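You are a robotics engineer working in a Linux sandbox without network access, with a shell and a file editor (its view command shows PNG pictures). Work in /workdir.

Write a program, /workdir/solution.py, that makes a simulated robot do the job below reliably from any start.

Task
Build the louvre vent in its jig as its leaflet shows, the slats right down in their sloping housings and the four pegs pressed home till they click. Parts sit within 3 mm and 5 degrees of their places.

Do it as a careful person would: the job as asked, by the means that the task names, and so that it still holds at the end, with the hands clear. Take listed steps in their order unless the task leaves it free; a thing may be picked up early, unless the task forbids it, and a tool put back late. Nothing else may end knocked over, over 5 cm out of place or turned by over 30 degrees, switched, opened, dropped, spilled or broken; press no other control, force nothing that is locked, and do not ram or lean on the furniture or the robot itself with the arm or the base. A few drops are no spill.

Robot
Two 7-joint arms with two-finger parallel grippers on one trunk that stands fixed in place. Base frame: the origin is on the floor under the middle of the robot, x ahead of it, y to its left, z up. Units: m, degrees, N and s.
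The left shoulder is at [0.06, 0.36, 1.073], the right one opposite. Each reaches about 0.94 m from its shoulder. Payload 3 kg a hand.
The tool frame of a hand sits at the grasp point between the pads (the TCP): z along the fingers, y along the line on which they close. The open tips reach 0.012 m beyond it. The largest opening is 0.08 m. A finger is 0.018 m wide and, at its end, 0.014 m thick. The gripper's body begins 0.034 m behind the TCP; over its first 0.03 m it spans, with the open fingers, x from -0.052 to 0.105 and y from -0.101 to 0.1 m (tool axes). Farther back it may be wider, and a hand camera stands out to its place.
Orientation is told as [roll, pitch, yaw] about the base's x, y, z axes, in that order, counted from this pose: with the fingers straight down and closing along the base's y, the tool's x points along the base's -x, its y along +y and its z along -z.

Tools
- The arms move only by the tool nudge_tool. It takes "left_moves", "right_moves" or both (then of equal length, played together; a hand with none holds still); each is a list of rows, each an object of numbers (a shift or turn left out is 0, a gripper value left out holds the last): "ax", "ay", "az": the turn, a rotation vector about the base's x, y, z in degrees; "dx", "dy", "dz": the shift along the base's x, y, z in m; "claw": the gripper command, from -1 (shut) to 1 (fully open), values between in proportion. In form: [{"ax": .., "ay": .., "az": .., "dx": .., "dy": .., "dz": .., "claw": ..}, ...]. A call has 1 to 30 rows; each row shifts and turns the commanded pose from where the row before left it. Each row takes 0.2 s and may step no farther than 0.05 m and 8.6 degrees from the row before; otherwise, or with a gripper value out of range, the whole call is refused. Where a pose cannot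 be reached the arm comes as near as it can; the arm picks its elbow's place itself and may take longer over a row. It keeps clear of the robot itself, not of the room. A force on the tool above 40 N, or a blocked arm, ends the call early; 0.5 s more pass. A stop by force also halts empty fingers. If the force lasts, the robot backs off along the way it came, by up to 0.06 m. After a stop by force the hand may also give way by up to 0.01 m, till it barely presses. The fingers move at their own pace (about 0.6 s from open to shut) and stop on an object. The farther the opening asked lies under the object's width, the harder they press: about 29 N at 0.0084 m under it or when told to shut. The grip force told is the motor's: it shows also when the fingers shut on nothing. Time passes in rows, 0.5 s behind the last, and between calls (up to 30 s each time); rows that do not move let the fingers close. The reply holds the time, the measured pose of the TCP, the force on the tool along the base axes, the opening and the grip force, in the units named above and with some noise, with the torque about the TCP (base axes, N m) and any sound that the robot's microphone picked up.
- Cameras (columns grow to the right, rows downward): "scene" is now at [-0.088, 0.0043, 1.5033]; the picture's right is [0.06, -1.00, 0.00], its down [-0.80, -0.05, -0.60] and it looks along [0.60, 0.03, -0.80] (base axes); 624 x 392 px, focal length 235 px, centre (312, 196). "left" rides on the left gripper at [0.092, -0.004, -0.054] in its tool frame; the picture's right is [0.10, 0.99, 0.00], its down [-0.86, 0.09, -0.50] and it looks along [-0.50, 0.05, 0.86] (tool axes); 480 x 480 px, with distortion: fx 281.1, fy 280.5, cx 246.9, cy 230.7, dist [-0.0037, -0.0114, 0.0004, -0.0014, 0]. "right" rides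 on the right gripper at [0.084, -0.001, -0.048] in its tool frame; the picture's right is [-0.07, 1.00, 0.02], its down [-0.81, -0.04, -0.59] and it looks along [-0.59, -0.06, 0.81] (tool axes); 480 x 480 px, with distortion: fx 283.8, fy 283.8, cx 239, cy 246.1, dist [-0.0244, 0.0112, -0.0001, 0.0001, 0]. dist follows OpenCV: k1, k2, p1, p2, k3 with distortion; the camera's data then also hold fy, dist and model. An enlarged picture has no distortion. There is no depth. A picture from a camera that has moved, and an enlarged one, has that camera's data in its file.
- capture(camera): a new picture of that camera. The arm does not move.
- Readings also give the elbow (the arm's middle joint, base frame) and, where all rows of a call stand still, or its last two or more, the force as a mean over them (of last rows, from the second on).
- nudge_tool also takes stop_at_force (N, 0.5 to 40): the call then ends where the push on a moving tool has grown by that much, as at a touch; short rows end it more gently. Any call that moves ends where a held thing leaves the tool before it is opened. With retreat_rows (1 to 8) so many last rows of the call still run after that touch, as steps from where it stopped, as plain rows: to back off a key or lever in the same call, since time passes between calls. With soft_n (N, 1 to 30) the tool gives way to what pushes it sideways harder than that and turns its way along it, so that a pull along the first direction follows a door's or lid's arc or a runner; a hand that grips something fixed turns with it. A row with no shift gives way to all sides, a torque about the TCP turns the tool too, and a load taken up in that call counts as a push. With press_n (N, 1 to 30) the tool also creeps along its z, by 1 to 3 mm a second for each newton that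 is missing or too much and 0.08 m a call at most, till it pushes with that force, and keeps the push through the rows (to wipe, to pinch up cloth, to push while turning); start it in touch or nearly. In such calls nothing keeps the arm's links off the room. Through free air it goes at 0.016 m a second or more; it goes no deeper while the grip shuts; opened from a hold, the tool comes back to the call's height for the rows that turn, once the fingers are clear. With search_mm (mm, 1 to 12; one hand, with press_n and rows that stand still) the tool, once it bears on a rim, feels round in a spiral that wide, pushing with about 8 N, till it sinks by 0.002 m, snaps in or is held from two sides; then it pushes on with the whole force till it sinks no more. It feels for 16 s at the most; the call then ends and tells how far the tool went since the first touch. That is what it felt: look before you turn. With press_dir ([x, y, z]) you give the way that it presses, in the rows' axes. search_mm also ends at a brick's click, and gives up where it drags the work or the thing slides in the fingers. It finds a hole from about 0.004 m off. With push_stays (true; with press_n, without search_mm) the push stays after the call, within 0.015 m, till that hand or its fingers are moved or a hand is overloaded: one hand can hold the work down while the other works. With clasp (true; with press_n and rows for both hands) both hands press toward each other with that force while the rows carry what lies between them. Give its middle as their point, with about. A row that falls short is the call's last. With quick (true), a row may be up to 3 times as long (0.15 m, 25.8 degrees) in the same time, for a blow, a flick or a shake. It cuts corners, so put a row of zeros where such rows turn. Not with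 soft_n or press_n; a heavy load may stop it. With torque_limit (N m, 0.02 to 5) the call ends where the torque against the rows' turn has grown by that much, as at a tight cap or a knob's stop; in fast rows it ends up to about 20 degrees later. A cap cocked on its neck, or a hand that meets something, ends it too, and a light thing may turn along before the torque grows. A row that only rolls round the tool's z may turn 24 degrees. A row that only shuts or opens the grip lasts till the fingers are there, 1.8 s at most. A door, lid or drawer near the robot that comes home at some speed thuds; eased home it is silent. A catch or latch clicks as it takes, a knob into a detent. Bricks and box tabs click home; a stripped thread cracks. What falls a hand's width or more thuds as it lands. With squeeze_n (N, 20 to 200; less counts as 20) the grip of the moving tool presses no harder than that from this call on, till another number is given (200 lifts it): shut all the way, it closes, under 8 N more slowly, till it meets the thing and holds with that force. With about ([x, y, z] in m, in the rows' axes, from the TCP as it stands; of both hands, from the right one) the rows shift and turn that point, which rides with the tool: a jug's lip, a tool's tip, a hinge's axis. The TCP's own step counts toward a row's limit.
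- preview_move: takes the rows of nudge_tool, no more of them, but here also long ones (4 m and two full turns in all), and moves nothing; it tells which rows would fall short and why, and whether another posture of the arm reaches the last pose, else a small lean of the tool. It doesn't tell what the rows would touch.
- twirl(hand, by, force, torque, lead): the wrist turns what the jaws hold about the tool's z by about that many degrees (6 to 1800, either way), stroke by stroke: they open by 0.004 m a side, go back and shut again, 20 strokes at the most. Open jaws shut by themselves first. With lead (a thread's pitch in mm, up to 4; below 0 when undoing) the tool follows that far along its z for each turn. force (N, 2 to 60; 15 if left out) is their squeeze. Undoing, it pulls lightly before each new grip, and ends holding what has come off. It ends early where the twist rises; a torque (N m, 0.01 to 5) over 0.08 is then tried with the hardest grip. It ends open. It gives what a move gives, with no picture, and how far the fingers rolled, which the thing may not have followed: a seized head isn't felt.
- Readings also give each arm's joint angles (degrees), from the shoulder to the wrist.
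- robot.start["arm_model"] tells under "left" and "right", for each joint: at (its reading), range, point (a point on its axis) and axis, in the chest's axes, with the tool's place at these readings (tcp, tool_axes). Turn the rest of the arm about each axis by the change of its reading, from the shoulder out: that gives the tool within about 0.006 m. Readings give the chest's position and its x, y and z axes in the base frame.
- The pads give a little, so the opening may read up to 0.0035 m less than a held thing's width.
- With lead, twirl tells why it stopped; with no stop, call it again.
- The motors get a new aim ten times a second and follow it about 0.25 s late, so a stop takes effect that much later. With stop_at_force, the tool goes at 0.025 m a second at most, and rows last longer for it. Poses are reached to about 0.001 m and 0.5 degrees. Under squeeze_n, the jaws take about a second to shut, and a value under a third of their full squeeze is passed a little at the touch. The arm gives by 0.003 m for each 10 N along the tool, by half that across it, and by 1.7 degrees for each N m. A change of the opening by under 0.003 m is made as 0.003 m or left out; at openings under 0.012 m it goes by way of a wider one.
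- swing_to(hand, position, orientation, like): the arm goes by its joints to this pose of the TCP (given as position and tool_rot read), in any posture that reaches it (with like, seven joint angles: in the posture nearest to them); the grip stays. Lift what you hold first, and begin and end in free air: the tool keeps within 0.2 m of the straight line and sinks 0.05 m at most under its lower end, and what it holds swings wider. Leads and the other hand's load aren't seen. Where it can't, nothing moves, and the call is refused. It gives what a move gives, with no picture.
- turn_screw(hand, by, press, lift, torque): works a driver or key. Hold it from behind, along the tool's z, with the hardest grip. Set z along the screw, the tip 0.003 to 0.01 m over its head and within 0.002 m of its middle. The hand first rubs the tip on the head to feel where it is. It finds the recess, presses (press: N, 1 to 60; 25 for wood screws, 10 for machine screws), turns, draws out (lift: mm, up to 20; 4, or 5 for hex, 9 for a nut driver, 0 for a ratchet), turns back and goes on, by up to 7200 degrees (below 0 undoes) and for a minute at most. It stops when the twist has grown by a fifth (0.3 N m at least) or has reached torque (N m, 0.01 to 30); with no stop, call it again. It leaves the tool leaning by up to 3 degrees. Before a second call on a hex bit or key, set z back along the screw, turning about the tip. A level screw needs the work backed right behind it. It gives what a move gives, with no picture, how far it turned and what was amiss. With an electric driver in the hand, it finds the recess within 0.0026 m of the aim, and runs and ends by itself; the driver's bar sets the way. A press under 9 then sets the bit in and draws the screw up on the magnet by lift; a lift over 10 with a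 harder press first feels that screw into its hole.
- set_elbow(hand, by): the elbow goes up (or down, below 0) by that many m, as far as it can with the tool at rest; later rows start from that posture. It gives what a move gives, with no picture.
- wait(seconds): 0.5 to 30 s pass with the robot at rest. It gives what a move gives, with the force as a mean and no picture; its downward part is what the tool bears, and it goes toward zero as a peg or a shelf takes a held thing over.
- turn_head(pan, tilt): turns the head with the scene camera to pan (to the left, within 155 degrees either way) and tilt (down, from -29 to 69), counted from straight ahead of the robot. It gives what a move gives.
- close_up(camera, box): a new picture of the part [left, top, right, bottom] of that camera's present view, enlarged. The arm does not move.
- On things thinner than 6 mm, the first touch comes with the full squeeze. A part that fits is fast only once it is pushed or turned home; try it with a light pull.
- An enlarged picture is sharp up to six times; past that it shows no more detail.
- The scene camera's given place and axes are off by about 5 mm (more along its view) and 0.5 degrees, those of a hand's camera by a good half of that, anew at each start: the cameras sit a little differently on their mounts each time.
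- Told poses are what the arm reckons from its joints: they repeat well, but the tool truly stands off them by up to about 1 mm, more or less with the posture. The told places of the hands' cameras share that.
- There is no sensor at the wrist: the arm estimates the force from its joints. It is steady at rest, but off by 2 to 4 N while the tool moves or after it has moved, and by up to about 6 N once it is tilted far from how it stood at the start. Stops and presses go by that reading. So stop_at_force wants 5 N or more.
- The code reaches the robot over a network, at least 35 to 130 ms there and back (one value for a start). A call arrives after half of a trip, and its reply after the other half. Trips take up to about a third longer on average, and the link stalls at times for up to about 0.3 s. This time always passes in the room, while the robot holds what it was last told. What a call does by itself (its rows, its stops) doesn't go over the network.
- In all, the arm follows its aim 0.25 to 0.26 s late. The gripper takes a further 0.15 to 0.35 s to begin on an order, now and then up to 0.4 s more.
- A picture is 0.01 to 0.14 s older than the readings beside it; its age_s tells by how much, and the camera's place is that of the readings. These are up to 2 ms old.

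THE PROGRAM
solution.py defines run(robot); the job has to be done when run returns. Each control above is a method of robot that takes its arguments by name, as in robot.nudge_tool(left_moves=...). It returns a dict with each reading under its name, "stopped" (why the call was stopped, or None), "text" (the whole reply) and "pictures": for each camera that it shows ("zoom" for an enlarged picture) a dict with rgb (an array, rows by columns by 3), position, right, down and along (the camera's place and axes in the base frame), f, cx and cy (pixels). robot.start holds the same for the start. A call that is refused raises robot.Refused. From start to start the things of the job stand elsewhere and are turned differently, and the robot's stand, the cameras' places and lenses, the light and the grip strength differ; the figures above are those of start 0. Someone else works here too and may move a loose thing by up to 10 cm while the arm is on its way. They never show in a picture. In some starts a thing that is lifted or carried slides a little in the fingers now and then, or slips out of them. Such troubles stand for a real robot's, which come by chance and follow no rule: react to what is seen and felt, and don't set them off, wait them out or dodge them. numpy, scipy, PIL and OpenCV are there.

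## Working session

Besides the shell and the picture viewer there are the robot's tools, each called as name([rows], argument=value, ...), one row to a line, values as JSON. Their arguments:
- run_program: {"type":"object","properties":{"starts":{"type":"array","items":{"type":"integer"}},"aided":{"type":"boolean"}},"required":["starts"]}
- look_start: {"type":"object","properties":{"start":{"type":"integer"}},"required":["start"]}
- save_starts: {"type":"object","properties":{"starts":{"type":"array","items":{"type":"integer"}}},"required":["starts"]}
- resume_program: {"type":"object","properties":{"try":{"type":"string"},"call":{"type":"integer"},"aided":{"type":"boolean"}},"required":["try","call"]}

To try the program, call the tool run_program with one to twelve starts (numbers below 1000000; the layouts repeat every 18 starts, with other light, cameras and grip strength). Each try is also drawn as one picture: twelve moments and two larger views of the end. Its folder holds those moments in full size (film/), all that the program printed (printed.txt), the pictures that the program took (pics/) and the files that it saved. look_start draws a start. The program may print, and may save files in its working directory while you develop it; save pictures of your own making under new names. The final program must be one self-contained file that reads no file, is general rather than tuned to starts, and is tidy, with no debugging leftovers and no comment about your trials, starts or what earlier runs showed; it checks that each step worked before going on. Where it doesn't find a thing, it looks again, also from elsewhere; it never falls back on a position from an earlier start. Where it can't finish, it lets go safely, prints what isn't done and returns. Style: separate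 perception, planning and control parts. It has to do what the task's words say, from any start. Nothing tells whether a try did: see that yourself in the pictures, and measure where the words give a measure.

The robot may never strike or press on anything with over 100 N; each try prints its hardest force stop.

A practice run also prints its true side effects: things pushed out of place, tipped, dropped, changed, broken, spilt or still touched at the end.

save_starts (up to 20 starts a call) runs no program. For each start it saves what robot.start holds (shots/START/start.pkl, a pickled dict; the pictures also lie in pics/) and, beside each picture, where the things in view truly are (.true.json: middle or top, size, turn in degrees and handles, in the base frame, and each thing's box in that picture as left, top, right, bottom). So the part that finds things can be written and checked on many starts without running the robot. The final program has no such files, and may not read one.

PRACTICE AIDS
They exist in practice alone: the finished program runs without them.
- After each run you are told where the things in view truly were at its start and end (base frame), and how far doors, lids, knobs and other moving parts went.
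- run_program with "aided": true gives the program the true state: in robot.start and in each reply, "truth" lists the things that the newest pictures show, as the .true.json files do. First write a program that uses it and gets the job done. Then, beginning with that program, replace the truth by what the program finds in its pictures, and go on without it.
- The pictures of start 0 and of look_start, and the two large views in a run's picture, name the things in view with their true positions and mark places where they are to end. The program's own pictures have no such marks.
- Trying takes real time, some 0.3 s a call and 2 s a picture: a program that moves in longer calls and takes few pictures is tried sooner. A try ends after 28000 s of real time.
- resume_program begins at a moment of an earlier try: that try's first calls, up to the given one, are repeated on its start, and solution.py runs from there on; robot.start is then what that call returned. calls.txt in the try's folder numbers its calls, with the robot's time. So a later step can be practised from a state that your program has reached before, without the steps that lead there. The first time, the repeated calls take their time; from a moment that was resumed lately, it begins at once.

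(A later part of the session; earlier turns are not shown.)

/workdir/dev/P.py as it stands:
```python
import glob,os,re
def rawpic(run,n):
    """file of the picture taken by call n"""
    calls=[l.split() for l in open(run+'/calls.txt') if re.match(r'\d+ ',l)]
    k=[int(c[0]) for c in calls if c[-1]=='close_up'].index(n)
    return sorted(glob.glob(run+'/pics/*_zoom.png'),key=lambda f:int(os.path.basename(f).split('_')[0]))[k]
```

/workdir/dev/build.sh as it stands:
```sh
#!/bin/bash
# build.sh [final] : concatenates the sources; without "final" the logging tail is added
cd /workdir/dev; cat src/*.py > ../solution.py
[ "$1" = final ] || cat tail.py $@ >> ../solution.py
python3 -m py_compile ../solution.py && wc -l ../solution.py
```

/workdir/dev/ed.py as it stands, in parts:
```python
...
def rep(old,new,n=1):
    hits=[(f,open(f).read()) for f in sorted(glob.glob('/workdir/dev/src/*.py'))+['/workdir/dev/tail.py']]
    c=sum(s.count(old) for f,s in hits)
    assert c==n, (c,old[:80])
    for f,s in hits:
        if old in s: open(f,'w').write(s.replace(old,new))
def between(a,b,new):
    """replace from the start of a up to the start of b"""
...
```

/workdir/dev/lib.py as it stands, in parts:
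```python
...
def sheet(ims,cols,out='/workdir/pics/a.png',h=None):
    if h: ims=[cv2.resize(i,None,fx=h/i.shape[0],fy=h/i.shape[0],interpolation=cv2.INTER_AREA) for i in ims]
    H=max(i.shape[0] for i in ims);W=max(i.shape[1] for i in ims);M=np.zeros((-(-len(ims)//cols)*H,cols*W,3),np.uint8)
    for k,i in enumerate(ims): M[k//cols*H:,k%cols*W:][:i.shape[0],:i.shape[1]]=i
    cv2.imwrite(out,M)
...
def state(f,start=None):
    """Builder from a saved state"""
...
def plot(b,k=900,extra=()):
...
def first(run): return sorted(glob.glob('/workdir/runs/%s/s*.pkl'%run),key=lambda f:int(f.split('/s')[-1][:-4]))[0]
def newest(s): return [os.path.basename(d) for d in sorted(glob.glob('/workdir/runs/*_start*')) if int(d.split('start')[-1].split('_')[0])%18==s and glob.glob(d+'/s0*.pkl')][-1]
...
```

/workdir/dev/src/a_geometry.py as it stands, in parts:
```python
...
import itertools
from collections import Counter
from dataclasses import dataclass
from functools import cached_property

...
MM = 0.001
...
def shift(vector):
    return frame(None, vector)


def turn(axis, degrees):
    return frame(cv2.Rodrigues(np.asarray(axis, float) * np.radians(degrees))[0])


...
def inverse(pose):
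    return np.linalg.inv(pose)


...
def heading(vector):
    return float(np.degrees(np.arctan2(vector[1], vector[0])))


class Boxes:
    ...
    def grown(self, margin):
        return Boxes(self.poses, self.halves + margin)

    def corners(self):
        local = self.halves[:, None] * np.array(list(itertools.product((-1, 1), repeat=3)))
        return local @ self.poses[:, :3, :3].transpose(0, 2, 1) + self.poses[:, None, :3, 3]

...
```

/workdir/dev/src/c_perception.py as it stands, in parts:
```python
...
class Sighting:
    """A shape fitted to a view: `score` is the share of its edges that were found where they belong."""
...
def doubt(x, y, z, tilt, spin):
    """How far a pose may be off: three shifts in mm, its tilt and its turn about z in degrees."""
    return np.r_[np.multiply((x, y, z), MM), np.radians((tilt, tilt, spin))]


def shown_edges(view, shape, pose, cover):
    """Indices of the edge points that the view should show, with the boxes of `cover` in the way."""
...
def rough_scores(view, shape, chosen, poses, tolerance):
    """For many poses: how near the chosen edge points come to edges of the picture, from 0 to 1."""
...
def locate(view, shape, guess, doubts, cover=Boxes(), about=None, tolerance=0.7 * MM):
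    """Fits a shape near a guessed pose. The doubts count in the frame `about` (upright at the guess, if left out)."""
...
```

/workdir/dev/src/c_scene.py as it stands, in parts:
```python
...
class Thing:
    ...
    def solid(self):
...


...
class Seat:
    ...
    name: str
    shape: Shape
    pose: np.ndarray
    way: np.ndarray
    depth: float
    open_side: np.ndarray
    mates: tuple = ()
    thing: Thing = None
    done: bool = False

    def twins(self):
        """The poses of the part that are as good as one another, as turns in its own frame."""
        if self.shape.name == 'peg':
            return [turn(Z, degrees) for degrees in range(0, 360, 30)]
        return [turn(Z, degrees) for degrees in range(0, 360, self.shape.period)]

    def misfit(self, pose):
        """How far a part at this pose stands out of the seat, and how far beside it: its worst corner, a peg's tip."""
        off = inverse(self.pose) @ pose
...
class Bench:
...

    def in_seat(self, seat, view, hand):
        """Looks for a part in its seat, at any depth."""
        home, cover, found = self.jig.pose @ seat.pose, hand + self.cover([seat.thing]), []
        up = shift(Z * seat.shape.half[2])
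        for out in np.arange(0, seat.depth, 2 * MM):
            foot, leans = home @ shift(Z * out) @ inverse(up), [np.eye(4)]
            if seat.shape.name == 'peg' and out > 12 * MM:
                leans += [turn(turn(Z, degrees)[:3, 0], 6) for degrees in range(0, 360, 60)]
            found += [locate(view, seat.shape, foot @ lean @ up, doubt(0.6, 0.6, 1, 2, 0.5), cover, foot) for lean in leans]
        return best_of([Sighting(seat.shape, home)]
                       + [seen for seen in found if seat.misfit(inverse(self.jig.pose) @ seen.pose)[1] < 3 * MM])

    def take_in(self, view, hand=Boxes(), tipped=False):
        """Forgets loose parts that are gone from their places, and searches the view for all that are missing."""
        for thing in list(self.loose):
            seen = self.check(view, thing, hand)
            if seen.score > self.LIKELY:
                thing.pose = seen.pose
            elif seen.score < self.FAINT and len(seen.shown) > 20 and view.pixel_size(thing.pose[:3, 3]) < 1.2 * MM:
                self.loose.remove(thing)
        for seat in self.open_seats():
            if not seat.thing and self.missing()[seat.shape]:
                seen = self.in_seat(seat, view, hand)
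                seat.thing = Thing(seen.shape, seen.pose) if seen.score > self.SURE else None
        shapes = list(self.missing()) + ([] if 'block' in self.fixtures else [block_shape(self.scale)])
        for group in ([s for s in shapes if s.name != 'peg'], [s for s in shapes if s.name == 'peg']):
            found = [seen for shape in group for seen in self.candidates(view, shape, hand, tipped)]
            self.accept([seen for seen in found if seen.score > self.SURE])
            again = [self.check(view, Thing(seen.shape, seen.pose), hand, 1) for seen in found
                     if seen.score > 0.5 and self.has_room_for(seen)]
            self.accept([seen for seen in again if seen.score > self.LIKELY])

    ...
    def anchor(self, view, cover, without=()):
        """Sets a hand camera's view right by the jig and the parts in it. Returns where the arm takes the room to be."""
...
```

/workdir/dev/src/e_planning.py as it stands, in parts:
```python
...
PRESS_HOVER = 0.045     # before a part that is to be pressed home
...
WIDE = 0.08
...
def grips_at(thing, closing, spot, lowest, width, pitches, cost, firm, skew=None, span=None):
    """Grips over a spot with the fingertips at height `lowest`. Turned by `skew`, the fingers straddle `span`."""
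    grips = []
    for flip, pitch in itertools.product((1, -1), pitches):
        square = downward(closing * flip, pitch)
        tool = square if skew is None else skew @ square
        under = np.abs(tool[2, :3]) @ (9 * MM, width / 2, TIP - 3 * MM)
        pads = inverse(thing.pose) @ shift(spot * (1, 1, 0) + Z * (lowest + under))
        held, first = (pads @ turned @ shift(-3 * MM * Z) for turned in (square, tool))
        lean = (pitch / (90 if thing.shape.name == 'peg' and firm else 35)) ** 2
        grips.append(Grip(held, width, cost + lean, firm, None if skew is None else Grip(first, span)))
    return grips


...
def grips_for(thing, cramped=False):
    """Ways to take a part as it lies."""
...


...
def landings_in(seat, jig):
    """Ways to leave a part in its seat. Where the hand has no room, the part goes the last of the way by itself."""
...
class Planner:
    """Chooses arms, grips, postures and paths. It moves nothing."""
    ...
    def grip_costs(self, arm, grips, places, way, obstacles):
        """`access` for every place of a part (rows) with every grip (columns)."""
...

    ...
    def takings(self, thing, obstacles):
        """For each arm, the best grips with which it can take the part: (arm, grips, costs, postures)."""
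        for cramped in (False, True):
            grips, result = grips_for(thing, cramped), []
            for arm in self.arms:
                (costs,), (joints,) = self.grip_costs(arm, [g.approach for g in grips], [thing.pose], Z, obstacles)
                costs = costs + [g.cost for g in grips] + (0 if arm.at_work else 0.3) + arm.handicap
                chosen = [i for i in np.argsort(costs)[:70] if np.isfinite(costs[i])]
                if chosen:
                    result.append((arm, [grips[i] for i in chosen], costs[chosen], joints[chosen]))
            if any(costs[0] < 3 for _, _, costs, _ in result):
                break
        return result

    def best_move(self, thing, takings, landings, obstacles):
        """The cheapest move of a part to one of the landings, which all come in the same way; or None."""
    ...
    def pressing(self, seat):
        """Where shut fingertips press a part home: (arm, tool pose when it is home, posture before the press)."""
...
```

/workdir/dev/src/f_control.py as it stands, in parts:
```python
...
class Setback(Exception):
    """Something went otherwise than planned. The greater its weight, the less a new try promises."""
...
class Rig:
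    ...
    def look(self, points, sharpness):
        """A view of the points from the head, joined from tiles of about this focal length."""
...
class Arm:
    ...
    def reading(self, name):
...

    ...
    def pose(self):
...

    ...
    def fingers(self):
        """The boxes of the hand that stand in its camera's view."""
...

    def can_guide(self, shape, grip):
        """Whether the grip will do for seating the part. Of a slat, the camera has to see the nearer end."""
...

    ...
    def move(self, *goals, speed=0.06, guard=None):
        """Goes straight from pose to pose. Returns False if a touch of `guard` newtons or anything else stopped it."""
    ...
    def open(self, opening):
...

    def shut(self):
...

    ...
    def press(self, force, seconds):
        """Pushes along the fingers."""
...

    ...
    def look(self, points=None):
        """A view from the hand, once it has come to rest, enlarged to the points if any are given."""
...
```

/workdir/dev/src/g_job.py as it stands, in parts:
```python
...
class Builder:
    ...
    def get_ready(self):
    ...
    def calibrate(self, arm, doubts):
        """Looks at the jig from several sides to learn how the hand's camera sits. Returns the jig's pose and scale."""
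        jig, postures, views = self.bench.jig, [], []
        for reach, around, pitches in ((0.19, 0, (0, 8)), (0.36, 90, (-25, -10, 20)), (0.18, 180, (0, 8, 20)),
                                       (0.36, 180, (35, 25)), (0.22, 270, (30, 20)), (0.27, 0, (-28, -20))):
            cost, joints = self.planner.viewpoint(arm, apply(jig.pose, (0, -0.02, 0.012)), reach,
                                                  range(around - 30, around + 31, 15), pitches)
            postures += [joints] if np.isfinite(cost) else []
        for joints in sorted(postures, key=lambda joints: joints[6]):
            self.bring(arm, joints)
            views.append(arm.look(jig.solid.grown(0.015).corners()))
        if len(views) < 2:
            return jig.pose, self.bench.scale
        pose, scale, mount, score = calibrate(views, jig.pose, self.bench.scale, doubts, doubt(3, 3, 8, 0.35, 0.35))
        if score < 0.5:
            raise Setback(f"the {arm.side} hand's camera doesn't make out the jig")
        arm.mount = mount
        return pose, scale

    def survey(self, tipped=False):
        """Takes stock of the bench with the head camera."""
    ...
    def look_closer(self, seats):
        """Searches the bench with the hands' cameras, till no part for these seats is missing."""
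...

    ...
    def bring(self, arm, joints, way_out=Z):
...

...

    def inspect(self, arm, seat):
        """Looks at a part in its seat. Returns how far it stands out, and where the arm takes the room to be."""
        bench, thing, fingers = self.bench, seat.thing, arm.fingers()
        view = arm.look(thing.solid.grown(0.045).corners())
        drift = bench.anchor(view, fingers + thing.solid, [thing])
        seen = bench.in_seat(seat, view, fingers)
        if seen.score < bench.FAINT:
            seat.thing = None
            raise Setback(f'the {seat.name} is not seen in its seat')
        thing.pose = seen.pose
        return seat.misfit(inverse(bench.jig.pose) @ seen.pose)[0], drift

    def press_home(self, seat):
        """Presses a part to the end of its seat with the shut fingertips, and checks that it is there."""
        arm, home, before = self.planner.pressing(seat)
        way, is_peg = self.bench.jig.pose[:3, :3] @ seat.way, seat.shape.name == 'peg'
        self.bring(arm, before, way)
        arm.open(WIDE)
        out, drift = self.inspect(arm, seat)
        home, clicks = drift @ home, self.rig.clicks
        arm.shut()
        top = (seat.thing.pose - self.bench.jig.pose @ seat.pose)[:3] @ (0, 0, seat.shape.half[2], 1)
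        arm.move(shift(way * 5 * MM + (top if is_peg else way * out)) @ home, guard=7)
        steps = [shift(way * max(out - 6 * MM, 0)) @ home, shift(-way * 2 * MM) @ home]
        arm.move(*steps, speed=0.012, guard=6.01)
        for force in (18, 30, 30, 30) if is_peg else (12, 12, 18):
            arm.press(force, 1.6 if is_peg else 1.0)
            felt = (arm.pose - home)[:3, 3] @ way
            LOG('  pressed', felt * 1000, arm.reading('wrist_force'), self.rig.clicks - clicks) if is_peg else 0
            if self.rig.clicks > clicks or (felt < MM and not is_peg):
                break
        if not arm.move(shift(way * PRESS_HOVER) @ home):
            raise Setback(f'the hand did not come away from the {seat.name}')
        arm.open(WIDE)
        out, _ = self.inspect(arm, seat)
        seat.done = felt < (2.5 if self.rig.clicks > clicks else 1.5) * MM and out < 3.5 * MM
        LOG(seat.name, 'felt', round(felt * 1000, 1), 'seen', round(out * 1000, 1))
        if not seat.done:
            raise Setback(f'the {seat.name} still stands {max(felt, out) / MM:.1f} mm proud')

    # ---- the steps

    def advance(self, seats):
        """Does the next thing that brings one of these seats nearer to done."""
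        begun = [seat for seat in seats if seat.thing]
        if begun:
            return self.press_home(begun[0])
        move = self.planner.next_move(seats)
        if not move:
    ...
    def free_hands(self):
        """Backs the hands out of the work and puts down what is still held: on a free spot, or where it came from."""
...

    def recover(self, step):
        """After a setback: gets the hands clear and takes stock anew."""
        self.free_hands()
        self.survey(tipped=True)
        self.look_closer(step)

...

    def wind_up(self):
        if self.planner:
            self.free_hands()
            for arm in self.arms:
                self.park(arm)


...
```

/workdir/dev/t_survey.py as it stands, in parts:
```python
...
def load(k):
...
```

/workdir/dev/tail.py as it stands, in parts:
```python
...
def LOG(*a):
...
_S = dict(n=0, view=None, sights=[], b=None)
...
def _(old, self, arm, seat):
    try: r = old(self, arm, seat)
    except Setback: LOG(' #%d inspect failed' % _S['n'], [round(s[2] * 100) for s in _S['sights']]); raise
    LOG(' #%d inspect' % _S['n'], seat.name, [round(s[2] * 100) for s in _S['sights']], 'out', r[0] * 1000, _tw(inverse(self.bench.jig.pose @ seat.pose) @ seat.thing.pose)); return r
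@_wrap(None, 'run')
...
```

```bash
cd /workdir && cat dev/src/f_control.py; cat dev/lib.py | sed -n '/def dry/,$p'
```

```text
# ======================================================================================================
# Control
# ======================================================================================================

class Setback(Exception):
    """Something went otherwise than planned. The greater its weight, the less a new try promises."""

    def __init__(self, message, weight=1):
        super().__init__(message)
        self.weight = weight


class Rig:
    """The link to the robot, its newest readings and its head camera."""

    def __init__(self, robot):
        self.robot, self.readings = robot, dict(robot.start)
        self.arms = [Arm(self, side) for side in ('left', 'right')]
        self.head_mount, self.clicks = np.eye(4), 0

    def call(self, control, **arguments):
        try:
            reply = getattr(self.robot, control)(**arguments)
        except self.robot.Refused as refusal:
            raise Setback(f'{control} was refused: {refusal}') from refusal
        self.readings.update(reply)
        self.clicks += any(sound in reply['text'] for sound in ('click', 'snap'))
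        return reply

    def enlarged(self, camera, corner, size):
        box = [int(v) for v in (*corner, *np.add(np.asarray(corner, int), size))]
        return self.call('close_up', camera=camera, box=box)['pictures']['zoom']

    def look(self, points, sharpness):
        """A view of the points from the head, joined from tiles of about this focal length."""
        whole = View(self.robot.start['pictures']['scene'], self.head_mount)
        pixels = np.clip(whole.project(np.reshape(points, (-1, 3))), 0, whole.size)
        tile = (whole.size * min(1.0, whole.f / sharpness)).astype(int)
        counts = np.ceil(np.ptp(pixels, axis=0) / (tile - 2)).astype(int)
        first = (pixels.min(0) + pixels.max(0) - counts * (tile - 2)) / 2
        corners = [np.clip(first + index * (tile - 2), 0, whole.size - tile) for index in np.ndindex(*counts)]
        return View.joined([self.enlarged('scene', corner, tile) for corner in corners], self.head_mount)


class Arm:
    """One arm with its gripper and its camera."""

    ROW = 0.2

    def __init__(self, rig, side):
        self.rig, self.side = rig, side
        start = rig.readings
        chest = frame(np.transpose(start['chest axes']), start['chest position'])
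        self.kinematics = Kinematics(start['arm_model'][side], chest)
        self.lens = View(start['pictures'][side])
        self.bracket, self.mount = inverse(self.pose) @ self.lens.told, np.eye(4)
        self.parking, self.at_work, self.way_out = self.joints, False, Z
        self.handicap = 0.0     # grows where this arm gets stuck, so that the other one is tried

    def reading(self, name):
        return np.array(self.rig.readings[f'{self.side}_{name}'], float)

    @property
    def pose(self):
        axes = Rotation.from_euler('xyz', self.reading('tool_rot'), degrees=True).as_matrix()
        return frame(axes * (-1, 1, -1), self.reading('position'))

    @property
    def camera(self):
        """The camera's pose in the tool frame."""
        return self.bracket @ self.mount

    @property
    def joints(self):
        return self.reading('joint angles')

    @property
    def gap(self):
        return float(self.reading('finger_gap'))

    def hand(self, opening=None):
        return hand_boxes(self.gap if opening is None else opening, self.camera)

    def fingers(self):
        """The boxes of the hand that stand in its camera's view."""
        return self.hand()[4:-1].grown(MM).moved(self.pose)

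    def can_guide(self, shape, grip):
        """Whether the grip will do for seating the part. Of a slat, the camera has to see the nearer end."""
        if shape.name != 'slat' or not grip.firm:
            return grip.firm
        self.lens.pose = grip.pose @ self.camera
        end = shape.half * (np.sign(grip.pose[0, 0]), 0, 1)
        return abs(grip.pose[0, 3]) < 0.55 * shape.half[0] and self.lens.contains(self.lens.project(end), 22)

    def rows(self, rows, **options):
        return self.rig.call('nudge_tool', **{f'{self.side}_moves': rows}, **options)

    def move(self, *goals, speed=0.06, guard=None):
        """Goes straight from pose to pose. Returns False if a touch of `guard` newtons or anything else stopped it."""
        rows = []
        for start, end in zip((self.pose, *goals), goals):
            count = int(max(distance(start, end) / (speed * self.ROW), angle(start, end) / 4)) + 1
            step = np.r_[end[:3, 3] - start[:3, 3], np.degrees(rotation_between(start, end))] / count
            rows += [dict(zip(('dx', 'dy', 'dz', 'ax', 'ay', 'az'), step.tolist()))] * count
        options = {'stop_at_force': guard} if guard else {}
        return not any(self.rows(rows[i:i + 30], **options)['stopped'] for i in range(0, len(rows), 30))

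    def move_by(self, vector, **options):
        return self.move(shift(vector) @ self.pose, **options)

    def swing(self, start, end):
        """Goes by the joints from one posture to another; a stretch that is refused is split, at last done in rows."""
        poses = self.kinematics.forward(np.linspace(start, end, 4))[0]
        turned = Rotation.from_matrix(poses[-1, :3, :3] * (-1, 1, -1)).as_euler('xyz', degrees=True)
        try:
            arrived = not self.rig.call('swing_to', hand=self.side, position=poses[-1, :3, 3].tolist(),
                                        orientation=turned.tolist(), like=end.tolist())['stopped']
        except Setback:
            if np.abs(end - start).max() > 25:
                self.swing(start, (start + end) / 2)
                return self.swing((start + end) / 2, end)
            arrived = self.move(*poses[1:])
        if not arrived:
            raise Setback(f"the {self.side} arm was stopped on its way: {self.rig.readings['stopped']}")

    def open(self, opening):
        if abs(opening - self.gap) > MM:
            self.rows([{'claw': float(np.clip(opening / 0.04 - 1, -1, 1))}])

    def shut(self):
        self.rows([{'claw': -1.0}, {}])

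    def holds(self, grip):
        return grip.width - 4.5 * MM < self.gap < grip.approach.width + 2.5 * MM

    def press(self, force, seconds):
        """Pushes along the fingers."""
        self.rows([{}] * round(seconds / self.ROW), press_n=force)

    def wipe(self, stroke, force):
        """Moves level while it bears down."""
        count = int(np.linalg.norm(stroke) / (4 * MM)) + 1
        self.rows([{'dx': stroke[0] / count, 'dy': stroke[1] / count}] * count, press_n=force, press_dir=[0, 0, -1])

    def look(self, points=None):
        """A view from the hand, once it has come to rest, enlarged to the points if any are given."""
        self.rig.call('wait', seconds=0.6)
        corner, size = np.zeros(2), self.lens.size.min()
        if points is not None:
            self.lens.pose = self.pose @ self.camera
            pixels = np.clip(self.lens.project(np.reshape(points, (-1, 3))), 0, size)
            side = int(np.clip(np.ptp(pixels, axis=0).max(), size / 3, size))
            corner, size = np.clip((pixels.min(0) + pixels.max(0) - side) / 2, 0, size - side), side
        return View(self.rig.enlarged(self.side, corner, size), self.mount)


def dry(f,verbose=False):
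    """plans the whole job from a saved state, moving things by decree"""
    b=state(f);B=b.bench;P=b.planner;H=inverse(B.jig.pose);out=[];R=b.rig.readings
    def swing(arm,s,e): R[arm.side+'_joint angles']=e
    Arm.swing=swing
    old=P.route
    def route(*a):
        t=time.time();p=old(*a)
        if time.time()-t>2 or len(p)>2: out.append('<route %d %.0fs>'%(len(p),time.time()-t))
        return p
    P.route=route
    for a in b.arms: a.parking=P.parking(a);swing(a,0,a.parking);a.at_work=False
    out.append('park %.2f'%b.arms[0].kinematics.forward(b.arms[0].parking)[0][0,1,3])
    try:
      for k in range(40):
        seats=B.open_seats()
        if not seats or not B.parts_for(seats): break
        m=P.next_move(seats)
        if not m: out.append('NO WAY %s'%[((H@t.pose)[:2,3]*1000).round().tolist() for t in B.parts_for(seats)]);break
        a=m.arm;out.append('%s%s%s%.0f'%(a.side[0].upper(),m.thing.shape.name.split()[-1][:2],'' if m.landing.seat else '>' if m.grip.width else '~',m.cost))
        if verbose: print(out[-1],(H@m.thing.pose)[:2,3],(H@m.landing.pose)[:2,3],m.grip.pose[:3,3],m.landing.rise)
        R[a.side+'_finger_gap']=.08;b.bring(a,m.over_part)
        if m.grip.width:
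            R[a.side+'_finger_gap']=m.grip.width;B.loose.remove(m.thing);b.move,b.held=m,inverse(m.grip.pose);b.bring(a,m.over_landing);b.move=None
            if not m.landing.seat: B.loose.append(m.thing)
        m.thing.pose=m.landing.pose
        s=m.landing.seat
        if s:
            m.thing.pose=B.jig.pose@s.pose;s.thing=m.thing;a,_,j=P.pressing(s);b.bring(a,j);s.done=True
      for a in b.arms: b.park(a)
    except Setback as e: out.append('SETBACK %s'%e)
    print(' '.join(out),'| left',sum(not s.done for s in B.seats),flush=True);return b
```

```bash
cd /workdir && dev/build.sh && cat > /tmp/t7.py <<'EOF'
import pickle
f=first(newest(7))
n=[0]
old=Planner.move_for_new_grip
class Stop(Exception): pass
def mf(self,thing,takings,seat,obst):
    if seat.name=='slat 1':
        n[0]+=1
        H=inverse(self.bench.jig.pose)
        m=self.best_move(thing,takings,landings_in(seat,self.bench.jig.pose),obst)
        print('at',(H@thing.pose)[:3,3].round(3),heading((H@thing.pose)[:3,0]),'direct',m and m.cost,[(a.side,len(g),c[0].round(2),c[-1].round(2)) for a,g,c,j in takings])
        for a in self.arms:
            g=[x for x in grips_for(thing) if a.can_guide(thing.shape,x)]
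            L=landings_in(seat,self.bench.jig.pose)
            c,_=self.grip_costs(a,g,[l.pose for l in L],L[0].way,obst)
            t=self.grip_costs(a,g,[thing.pose],Z,obst)[0][0]
            i=np.argsort(c.min(0)+t)[:4]
            print(a.side,len(g),[(g[k].pose[:3,3].round(3).tolist(),round(g[k].cost,2),c.min(0)[k].round(2),t[k].round(2)) for k in i])
        if n[0]==3: raise Stop
    return old(self,thing,takings,seat,obst)
Planner.move_for_new_grip=mf
try: dry(f)
except Stop: pass
EOF
dev/R < /tmp/t7.py
```

```text
2138 ../solution.py
at [0.214 0.096 0.024] 0.1671248852062496 direct None [('left', 8, np.float64(7.26), np.float64(9.02))]
left 130 [([-0.035, 0.0, 0.019], np.float64(0.93), np.float64(0.35), np.float64(inf)), ([-0.034, 0.0, 0.018], np.float64(0.58), np.float64(inf), np.float64(inf)), ([-0.034, 0.0, 0.016], np.float64(0.46), np.float64(inf), np.float64(inf)), ([-0.033, 0.0, 0.018], np.float64(0.58), np.float64(inf), np.float64(inf))]
right 136 [([-0.035, 0.0, 0.019], np.float64(0.93), np.float64(1.7), np.float64(inf)), ([-0.034, 0.0, 0.018], np.float64(0.58), np.float64(inf), np.float64(inf)), ([-0.034, 0.0, 0.016], np.float64(0.46), np.float64(inf), np.float64(inf)), ([-0.033, 0.0, 0.018], np.float64(0.58), np.float64(inf), np.float64(inf))]
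at [-0.12  -0.15   0.019] -45.000000000000014 direct None [('left', 70, np.float64(0.08), np.float64(0.68)), ('right', 70, np.float64(0.35), np.float64(1.09))]
left 130 [([0.035, 0.0, 0.023], np.float64(1.33), np.float64(0.35), np.float64(0.08)), ([0.035, 0.0, 0.019], np.float64(0.93), np.float64(0.35), np.float64(0.08)), ([0.024, 0.0, 0.023], np.float64(1.66), np.float64(0.53), np.float64(0.08)), ([0.024, 0.0, 0.019], np.float64(1.26), np.float64(0.54), np.float64(0.08))]
right 136 [([0.035, 0.0, 0.023], np.float64(1.33), np.float64(1.69), np.float64(0.12)), ([0.035, 0.0, 0.019], np.float64(0.93), np.float64(1.7), np.float64(0.12)), ([-0.035, 0.0, 0.019], np.float64(0.93), np.float64(1.7), np.float64(0.99)), ([-0.035, 0.0, 0.023], np.float64(1.33), np.float64(1.69), np.float64(1.03))]
at [-0.24  -0.01   0.019] -45.000000000000014 direct None [('left', 70, np.float64(0.13), np.float64(0.92)), ('right', 70, np.float64(0.43), np.float64(1.2))]
left 130 [([0.035, 0.0, 0.023], np.float64(1.33), np.float64(0.35), np.float64(0.07)), ([0.035, 0.0, 0.019], np.float64(0.93), np.float64(0.35), np.float64(0.07)), ([0.024, 0.0, 0.023], np.float64(1.66), np.float64(0.53), np.float64(0.07)), ([0.024, 0.0, 0.019], np.float64(1.26), np.float64(0.54), np.float64(0.07))]
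right 136 [([0.035, 0.0, 0.023], np.float64(1.33), np.float64(1.69), np.float64(0.21)), ([0.035, 0.0, 0.019], np.float64(0.93), np.float64(1.7), np.float64(0.21)), ([0.024, 0.0, 0.023], np.float64(1.07), np.float64(3.12), np.float64(0.21)), ([0.024, 0.0, 0.023], np.float64(1.07), np.float64(3.13), np.float64(0.21))]
```

```bash
cd /workdir/dev && cat ed.py && python3 - <<'EOF'
from ed import *
rep("""                chosen = [i for i in np.argsort(costs)[:70] if np.isfinite(costs[i])]
""","""                chosen = [i for rank, i in enumerate(np.argsort(costs))
                          if np.isfinite(costs[i]) and (rank < 50 or arm.can_guide(thing.shape, grips[i]))][:170]
""")
between("    def in_seat(self, seat, view, hand):","    def take_in(",'''    def in_seat(self, seat, view, hand):
        """Looks for a part in its seat: at any depth and, the farther it stands out, also cocked or leaning."""
        shape, home, cover = seat.shape, self.jig.pose @ seat.pose, hand + self.cover([seat.thing])
        up, found = shift(Z * shape.half[2]), []
        for out in np.arange(0, seat.depth + MM, 2 * MM):
            foot = home @ shift(Z * out) @ inverse(up)
            shown = shown_edges(view, shape, foot @ up, cover)
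            poses = np.array([foot @ turn(X, lean) @ turn(Y, cock) @ up
                              for lean in (range(-12, 13, 3) if out > 7 * MM else [0])
                              for cock in np.arange(-9, 10, 1.5) if np.radians(abs(cock)) * shape.half[0] <= out])
            if len(shown):
                likeliest = poses[rough_scores(view, shape, shown, poses, 2 * MM).argmax()]
                found += [locate(view, shape, guess, doubt(0.6, 0.6 + out / MM / 20, 1, 2, 0.5), cover, foot)
                          for guess in (foot @ up, likeliest)]

        def merit(seen):
            proud, beside = seat.misfit(inverse(self.jig.pose) @ seen.pose)
            return seen.score - 0.1 * proud / seat.depth - (beside > (3 if shape.name in ('peg', 'slat') else 11) * MM)

        return max([Sighting(shape, home)] + found, key=merit)

''')
rep("""        pads = inverse(thing.pose) @ shift(spot * (1, 1, 0) + Z * (lowest + under))
""","""        pads = inverse(thing.pose) @ shift(spot + upward * (lowest + under - spot[2]) / upward[2])
""")
rep("""    grips = []
    for flip, pitch in itertools.product((1, -1), pitches):""","""    grips, upward = [], Z - closing * closing[2]
    for flip, pitch in itertools.product((1, -1), pitches):""")
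between("    def inspect(self, arm, seat):","    # ---- the steps",'''    def inspect(self, arm, seat):
        """Looks at a part in its seat. Returns how far it stands out (None if it isn't made out) and the seat's shift."""
        bench, thing = self.bench, seat.thing
        arm.open(WIDE)
        view = arm.look(thing.solid.grown(0.045).corners())
        drift = bench.anchor(view, arm.fingers() + thing.solid, [thing])
        seen = bench.in_seat(seat, view, arm.fingers())
        if seen.score < bench.FAINT:
            return None, drift
        thing.pose = seen.pose
        return seat.misfit(inverse(bench.jig.pose) @ seen.pose)[0], drift

    def push(self, arm, seat, home, out):
        """Sets the shut fingertips on a part and pushes. Returns how far short of `home` they stopped."""
        way, is_peg, clicks = arm.way_out, seat.shape.name == 'peg', self.rig.clicks
        top = way * (min(seat.depth, PRESS_HOVER - 6 * MM) if out is None else out)
        if is_peg and out:
            top = (seat.thing.pose - self.bench.jig.pose @ seat.pose)[:3] @ (0, 0, seat.shape.half[2], 1)
        arm.shut()
        if arm.move(shift(top + way * 5 * MM) @ home, guard=7):
            arm.move(shift(way * max(top @ way - 6 * MM, 0)) @ home, shift(-way * 2 * MM) @ home, speed=0.012, guard=6.01)
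        for force in (18, 30, 30, 30) if is_peg else (12, 12, 18):
            arm.press(force, 1.6 if is_peg else 1.0)
            felt = (arm.pose - home)[:3, 3] @ way
            LOG('  pressed', felt * 1000, arm.reading('wrist_force'), self.rig.clicks - clicks) if is_peg else 0
            if self.rig.clicks > clicks or felt < (-3 if is_peg else 1) * MM:
                break
        if not arm.move(shift(way * PRESS_HOVER) @ home):
            raise Setback(f'the hand did not come away from the {seat.name}')
        return felt

    def press_home(self, seat):
        """Presses a part to the end of its seat, and checks by touch, sight and sound that it is there."""
        arm, home, before = self.planner.pressing(seat)
        self.bring(arm, before, self.bench.jig.pose[:3, :3] @ seat.way)
        out, drift = self.inspect(arm, seat)
        clicks = self.rig.clicks
        felt = self.push(arm, seat, drift @ home, out)
        out, _ = self.inspect(arm, seat)
        clicked, seat.presses = self.rig.clicks > clicks, seat.presses + 1
        confirmed = (clicked or seat.shape.name != 'peg') if out is None else out < 3.5 * MM
        seat.done = confirmed and -3 * MM < felt < (2.5 if clicked else 1.5) * MM
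        LOG(seat.name, 'felt', round(felt * 1000, 1), 'seen', out and round(out * 1000, 1))
        if seat.done:
            return
        if out is None or felt < -3 * MM:
            seat.thing = None
            raise Setback(f'the {seat.name} is not found in its seat')
        if seat.presses % 2 == 0 and min(felt, out) > 4 * MM and seat.shape.name != 'slat':
            self.bench.loose.append(seat.thing)
            seat.thing = None
        raise Setback(f'the {seat.name} still stands {max(felt, out) / MM:.1f} mm proud')

''')
rep("""    done: bool = False

    def twins""","""    presses: int = 0
    done: bool = False

    def twins""")
between("    def recover(self, step):","    def wind_up(self):",'''    def take_stock(self, step, upset):
        """Makes sure of the parts for a step; after a setback, with the hands cleared and from the whole bench anew."""
        if upset:
            self.free_hands()
        if upset or step is self.bench.steps[-1]:
            self.survey(tipped=upset)
        self.look_closer(step)

    def work_through(self, step):
        patience, upset, known = 5.0 + 3 * len(step), False, False
        for arm in self.arms:
            arm.handicap = 0.0
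        while seats := [seat for seat in step if not seat.done]:
            patience -= 0.25
            if patience < 0:
                raise Setback(f'the {seats[0].name} could not be fitted')
            try:
                if not known:
                    self.take_stock(step, upset)
                known = True
                self.advance(seats)
            except Setback as setback:
                patience, upset, known = patience - setback.weight, True, False
                print(f'Setback: {setback}.')
                LOG('#%d SETBACK' % _S['n'], setback)

    def build(self):
        self.get_ready()
        for step in self.bench.steps:
            self.work_through(step)

''')
rep("""            self.bring(arm, joints)
            views.append(arm.look(jig.solid.grown(0.015).corners()))
""","""            with suppress(Setback):
                self.bring(arm, joints)
                views.append(arm.look(jig.solid.grown(0.015).corners()))
""")
rep("from collections import Counter\n","from collections import Counter\nfrom contextlib import suppress\n")
s=open('tail.py').read()
s=s.replace("'out', r[0] * 1000,","'out', r[0] and r[0] * 1000,")
open('tail.py','w').write(s)
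EOF
cd /workdir; dev/build.sh; dev/D 7 2 11 3
```

```text
import glob
def rep(old,new,n=1):
    hits=[(f,open(f).read()) for f in sorted(glob.glob('/workdir/dev/src/*.py'))+['/workdir/dev/tail.py']]
    c=sum(s.count(old) for f,s in hits)
    assert c==n, (c,old[:80])
    for f,s in hits:
        if old in s: open(f,'w').write(s.replace(old,new))
def between(a,b,new):
    """replace from the start of a up to the start of b"""
    for f in sorted(glob.glob('/workdir/dev/src/*.py'))+['/workdir/dev/tail.py']:
        s=open(f).read()
        if a in s:
            assert s.count(a)==1,a
            i=s.index(a); j=s.index(b,i+1) if b else len(s)
            open(f,'w').write(s[:i]+new+s[j:]); return
    raise KeyError(a)
2164 ../solution.py
2 17s park 0.38 Lst1 Lst1 Lsl0 Lsl1 Lsl1 Lsl2 Lra5 Lra1 Lpe>2 Lpe2 Lpe>5 Rpe2 <route 4 0s> Lpe>6 Lpe2 NO WAY [[333.0, -59.0]] | left 1
7 29s park 0.33 Lst1 Lst1 Lsl1 Lsl4 Lsl1 Lsl>9 <route 3 0s> Lsl2 Lra4 Lra1 Rpe>5 Lpe3 <route 4 0s> Rpe~3 Rpe>4 Rpe2 <route 4 0s> Rpe>5 Rpe2 NO WAY [[267.0, -79.0]] | left 1
11 23s park 0.33 Lst1 Lst0 Lsl1 Lsl2 Lsl4 <route 4 0s> Lsl6 Lra1 Lra1 Rpe5 <route 4 0s> Rpe7 Rpe>7 Rpe2 <route 4 0s> NO WAY [[267.0, -59.0]] | left 1
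3 34s park 0.38 Lst0 Lra>0 Lst2 Lsl1 Lsl2 Lsl4 Lsl1 Lra1 Lra1 Lpe>4 Lpe2 Lpe>6 Lpe3 Lpe~3 Lpe>2 Lpe2 Lpe~13 Lpe>11 Lpe2 | left 0
```

```bash
cd /workdir && sed -n '1,/def dry/p' dev/lib.py | head -90; cat > /tmp/t.py <<'EOF'
import json,pickle,os
for L in (2,7,11):
    f=first(newest(L)); print(f)
    S=pickle.load(open(f,'rb')); J=inverse(S['jig'])
    print([( (J@p)[:3,3]*1000).round().tolist() for n,p in S['loose'] if n=='peg'])
    seen={}
    for l in open(os.path.dirname(f)+'/truth.jsonl'):
        n,t=json.loads(l)
        if n>60: break
        for x in t:
            if 'centre' in x:
                c=(J@[*x['centre'],1])[:3]*1000
                if c[0]>100 and c[0]<420: seen[x['name']+str((c/5).round())]=(x['name'],c.round().tolist())
    print([v for v in seen.values() if 'slat' not in v[0]])
EOF
dev/R < /tmp/t.py
```

```text
import sys; sys.path.insert(0,"/workdir/dev")
import glob,json,time,pickle,sys
for _f in sorted(glob.glob('/workdir/dev/src/*.py')): exec(compile(open(_f).read(),_f,'exec'))
np.set_printoptions(precision=3,suppress=True,linewidth=170)
def pic(f):
    p=json.load(open(f[:-3]+'json'));p['rgb']=cv2.imread(f)[...,::-1].copy();return p
def draw(view,sights,im=None,col=(255,0,255)):
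    im=np.clip(view.image,0,255).astype(np.uint8)[...,::-1].copy() if im is None else im
    for s in sights:
        if len(s.shown)==0: continue
        for q in view.project(apply(s.pose,s.shape.points[s.shown])): cv2.circle(im,tuple((q*16).astype(int)),10,col,-1,cv2.LINE_AA,4)
        cv2.putText(im,'%s %.2f'%(s.shape.name[:4],s.score),tuple(view.project(s.pose[:3,3]).astype(int)),0,.4,(0,255,255),1)
    return im
def sheet(ims,cols,out='/workdir/pics/a.png',h=None):
    if h: ims=[cv2.resize(i,None,fx=h/i.shape[0],fy=h/i.shape[0],interpolation=cv2.INTER_AREA) for i in ims]
    H=max(i.shape[0] for i in ims);W=max(i.shape[1] for i in ims);M=np.zeros((-(-len(ims)//cols)*H,cols*W,3),np.uint8)
    for k,i in enumerate(ims): M[k//cols*H:,k%cols*W:][:i.shape[0],:i.shape[1]]=i
    cv2.imwrite(out,M)
from P import rawpic
class FakeRobot:
    class Refused(Exception): pass
def state(f,start=None):
    """Builder from a saved state"""
    import re
    s=pickle.load(open(f,'rb')); start=start or re.search(r'start(\d+)',f).group(1)
    r=FakeRobot(); r.start=pickle.load(open('/workdir/shots/%d/start.pkl'%(int(start)%18),'rb'))
    b=Builder(r); b.rig.readings.update(s['readings']); b.rig.head_mount=s['head']
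    for a,(m,p,w,br) in zip(b.arms,s['arms']): a.mount,a.parking,a.at_work,a.bracket=m,p,w,br
    B=b.bench=Bench(s['jig'],s['scale']); sh={x.shape.name:x.shape for x in B.seats}
    B.loose=[Thing(sh[n],p) for n,p in s['loose']]
    for x,p,d in zip(B.seats,s['placed'],s['done']):
        x.thing=None if p is None else Thing(x.shape,p); x.done=d
    for n,(h,p) in s['fix'].items(): B.fixtures[n]=Thing(block_shape(s['scale']) if n=='block' else leaflet_shape(h[0]/MM),p)
    B.clutter=Boxes(*s['clutter']); b.planner=Planner(B,b.arms); return b
def plot(b,k=900,extra=()):
    B=b.bench; im=np.full((int(.46*k),int(.8*k),3),255,np.uint8); H=inverse(B.jig.pose)
    def box(bx,col,fill=False):
        for c in bx.moved(H).corners():
            q=cv2.convexHull(((c[:,:2]*(1,-1)+(.33,.2))*k).astype(np.int32)); cv2.fillPoly(im,[q],col) if fill else cv2.polylines(im,[q],True,col)
    for i in range(len(B.clutter.poses)): g=int(225-B.clutter.halves[i,2]*4000); box(B.clutter[[i]],(g,g,g),True)
    for t in B.things(): box(t.solid,(0,0,255) if t in B.loose else (0,120,0))
    box(BENCH_TOP.moved(B.jig.pose),(0,0,0))
    for e in extra: box(e,(255,0,0))
    return im
def last(run): return sorted(glob.glob('/workdir/runs/%s/s*.pkl'%run),key=lambda f:int(f.split('/s')[-1][:-4]))[-1]
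def show(f,only=None):
    b=state(f);B=b.bench;P=b.planner;H=inverse(B.jig.pose)
    if only is not None: B.loose=[t for t in B.loose if abs((H@t.pose)[0,3]-only)<.012]
    t0=time.time();m=P.next_move(B.open_seats());print('%.1fs'%(time.time()-t0),m and (m.thing.shape.name,m.arm.side,float(round(m.cost,1)),float(round(m.grip.width*1000)),(H@m.thing.pose)[:2,3],(H@m.landing.pose)[:2,3]))
    return b,m
def first(run): return sorted(glob.glob('/workdir/runs/%s/s*.pkl'%run),key=lambda f:int(f.split('/s')[-1][:-4]))[0]
def newest(s): return [os.path.basename(d) for d in sorted(glob.glob('/workdir/runs/*_start*')) if int(d.split('start')[-1].split('_')[0])%18==s and glob.glob(d+'/s0*.pkl')][-1]
import os
def dry(f,verbose=False):
/workdir/runs/019_start2/s047.pkl
[[252.0, -165.0, 6.0], [169.0, -135.0, 6.0], [146.0, -216.0, 6.0], [333.0, -59.0, 6.0]]
[('oak peg', [146.0, -216.0, 7.0]), ('oak peg', [169.0, -135.0, 7.0]), ('oak peg', [333.0, -59.0, 7.0]), ('oak peg', [253.0, -165.0, 7.0]), ('brass thumbturn', [328.0, 72.0, 21.0]), ('brass bathroom bolt', [345.0, -151.0, 23.0])]
/workdir/runs/024_start7/s050.pkl
[[215.0, -172.0, 6.0], [84.0, -139.0, 6.0], [267.0, -79.0, 6.0], [143.0, -132.0, 6.0]]
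[('oak peg', [143.0, -132.0, 6.0]), ('oak peg', [215.0, -173.0, 6.0]), ('oak peg', [267.0, -80.0, 6.0]), ('brass thumbturn', [336.0, 63.0, 21.0]), ('brass bathroom bolt', [327.0, -138.0, 22.0]), ('silver tubular latch', [413.0, -135.0, 22.0])]
/workdir/runs/018_start11/s049.pkl
[[145.0, -164.0, 6.0], [200.0, -173.0, 6.0], [267.0, -59.0, 6.0], [274.0, -196.0, 6.0]]
[('oak peg', [144.0, -165.0, 7.0]), ('oak peg', [200.0, -174.0, 7.0]), ('oak peg', [275.0, -197.0, 7.0]), ('oak peg', [268.0, -59.0, 7.0]), ('brass thumbturn', [331.0, 13.0, 22.0]), ('brass bathroom bolt', [350.0, -130.0, 24.0])]
```

```bash
cd /workdir && cat > /tmp/t.py <<'EOF'
ims=[]
for L in (2,7,11):
    f=first(newest(L)); b=state(f)
    im=plot(b,2200); k=2200
    ims.append(im[int((.2-.06)*k):int((.2+.23)*k),int((.33+.17)*k):int((.33+.43)*k)])
sheet(ims,3,h=480)
EOF
dev/R < /tmp/t.py; ls runs/024_start7/v0[3-5]*.jpg runs/019_start2/v0[3-5]*.jpg runs/018_start11/v0[3-5]*.jpg
```

```text
runs/018_start11/v030.jpg
runs/018_start11/v033.jpg
runs/018_start11/v036.jpg
runs/018_start11/v039.jpg
runs/018_start11/v042.jpg
runs/018_start11/v049.jpg
runs/018_start11/v052.jpg
runs/019_start2/v030.jpg
runs/019_start2/v033.jpg
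runs/019_start2/v036.jpg
runs/019_start2/v039.jpg
runs/019_start2/v042.jpg
runs/019_start2/v047.jpg
runs/019_start2/v050.jpg
runs/019_start2/v059.jpg
runs/024_start7/v031.jpg
runs/024_start7/v034.jpg
runs/024_start7/v037.jpg
runs/024_start7/v040.jpg
runs/024_start7/v043.jpg
runs/024_start7/v050.jpg
runs/024_start7/v053.jpg
```

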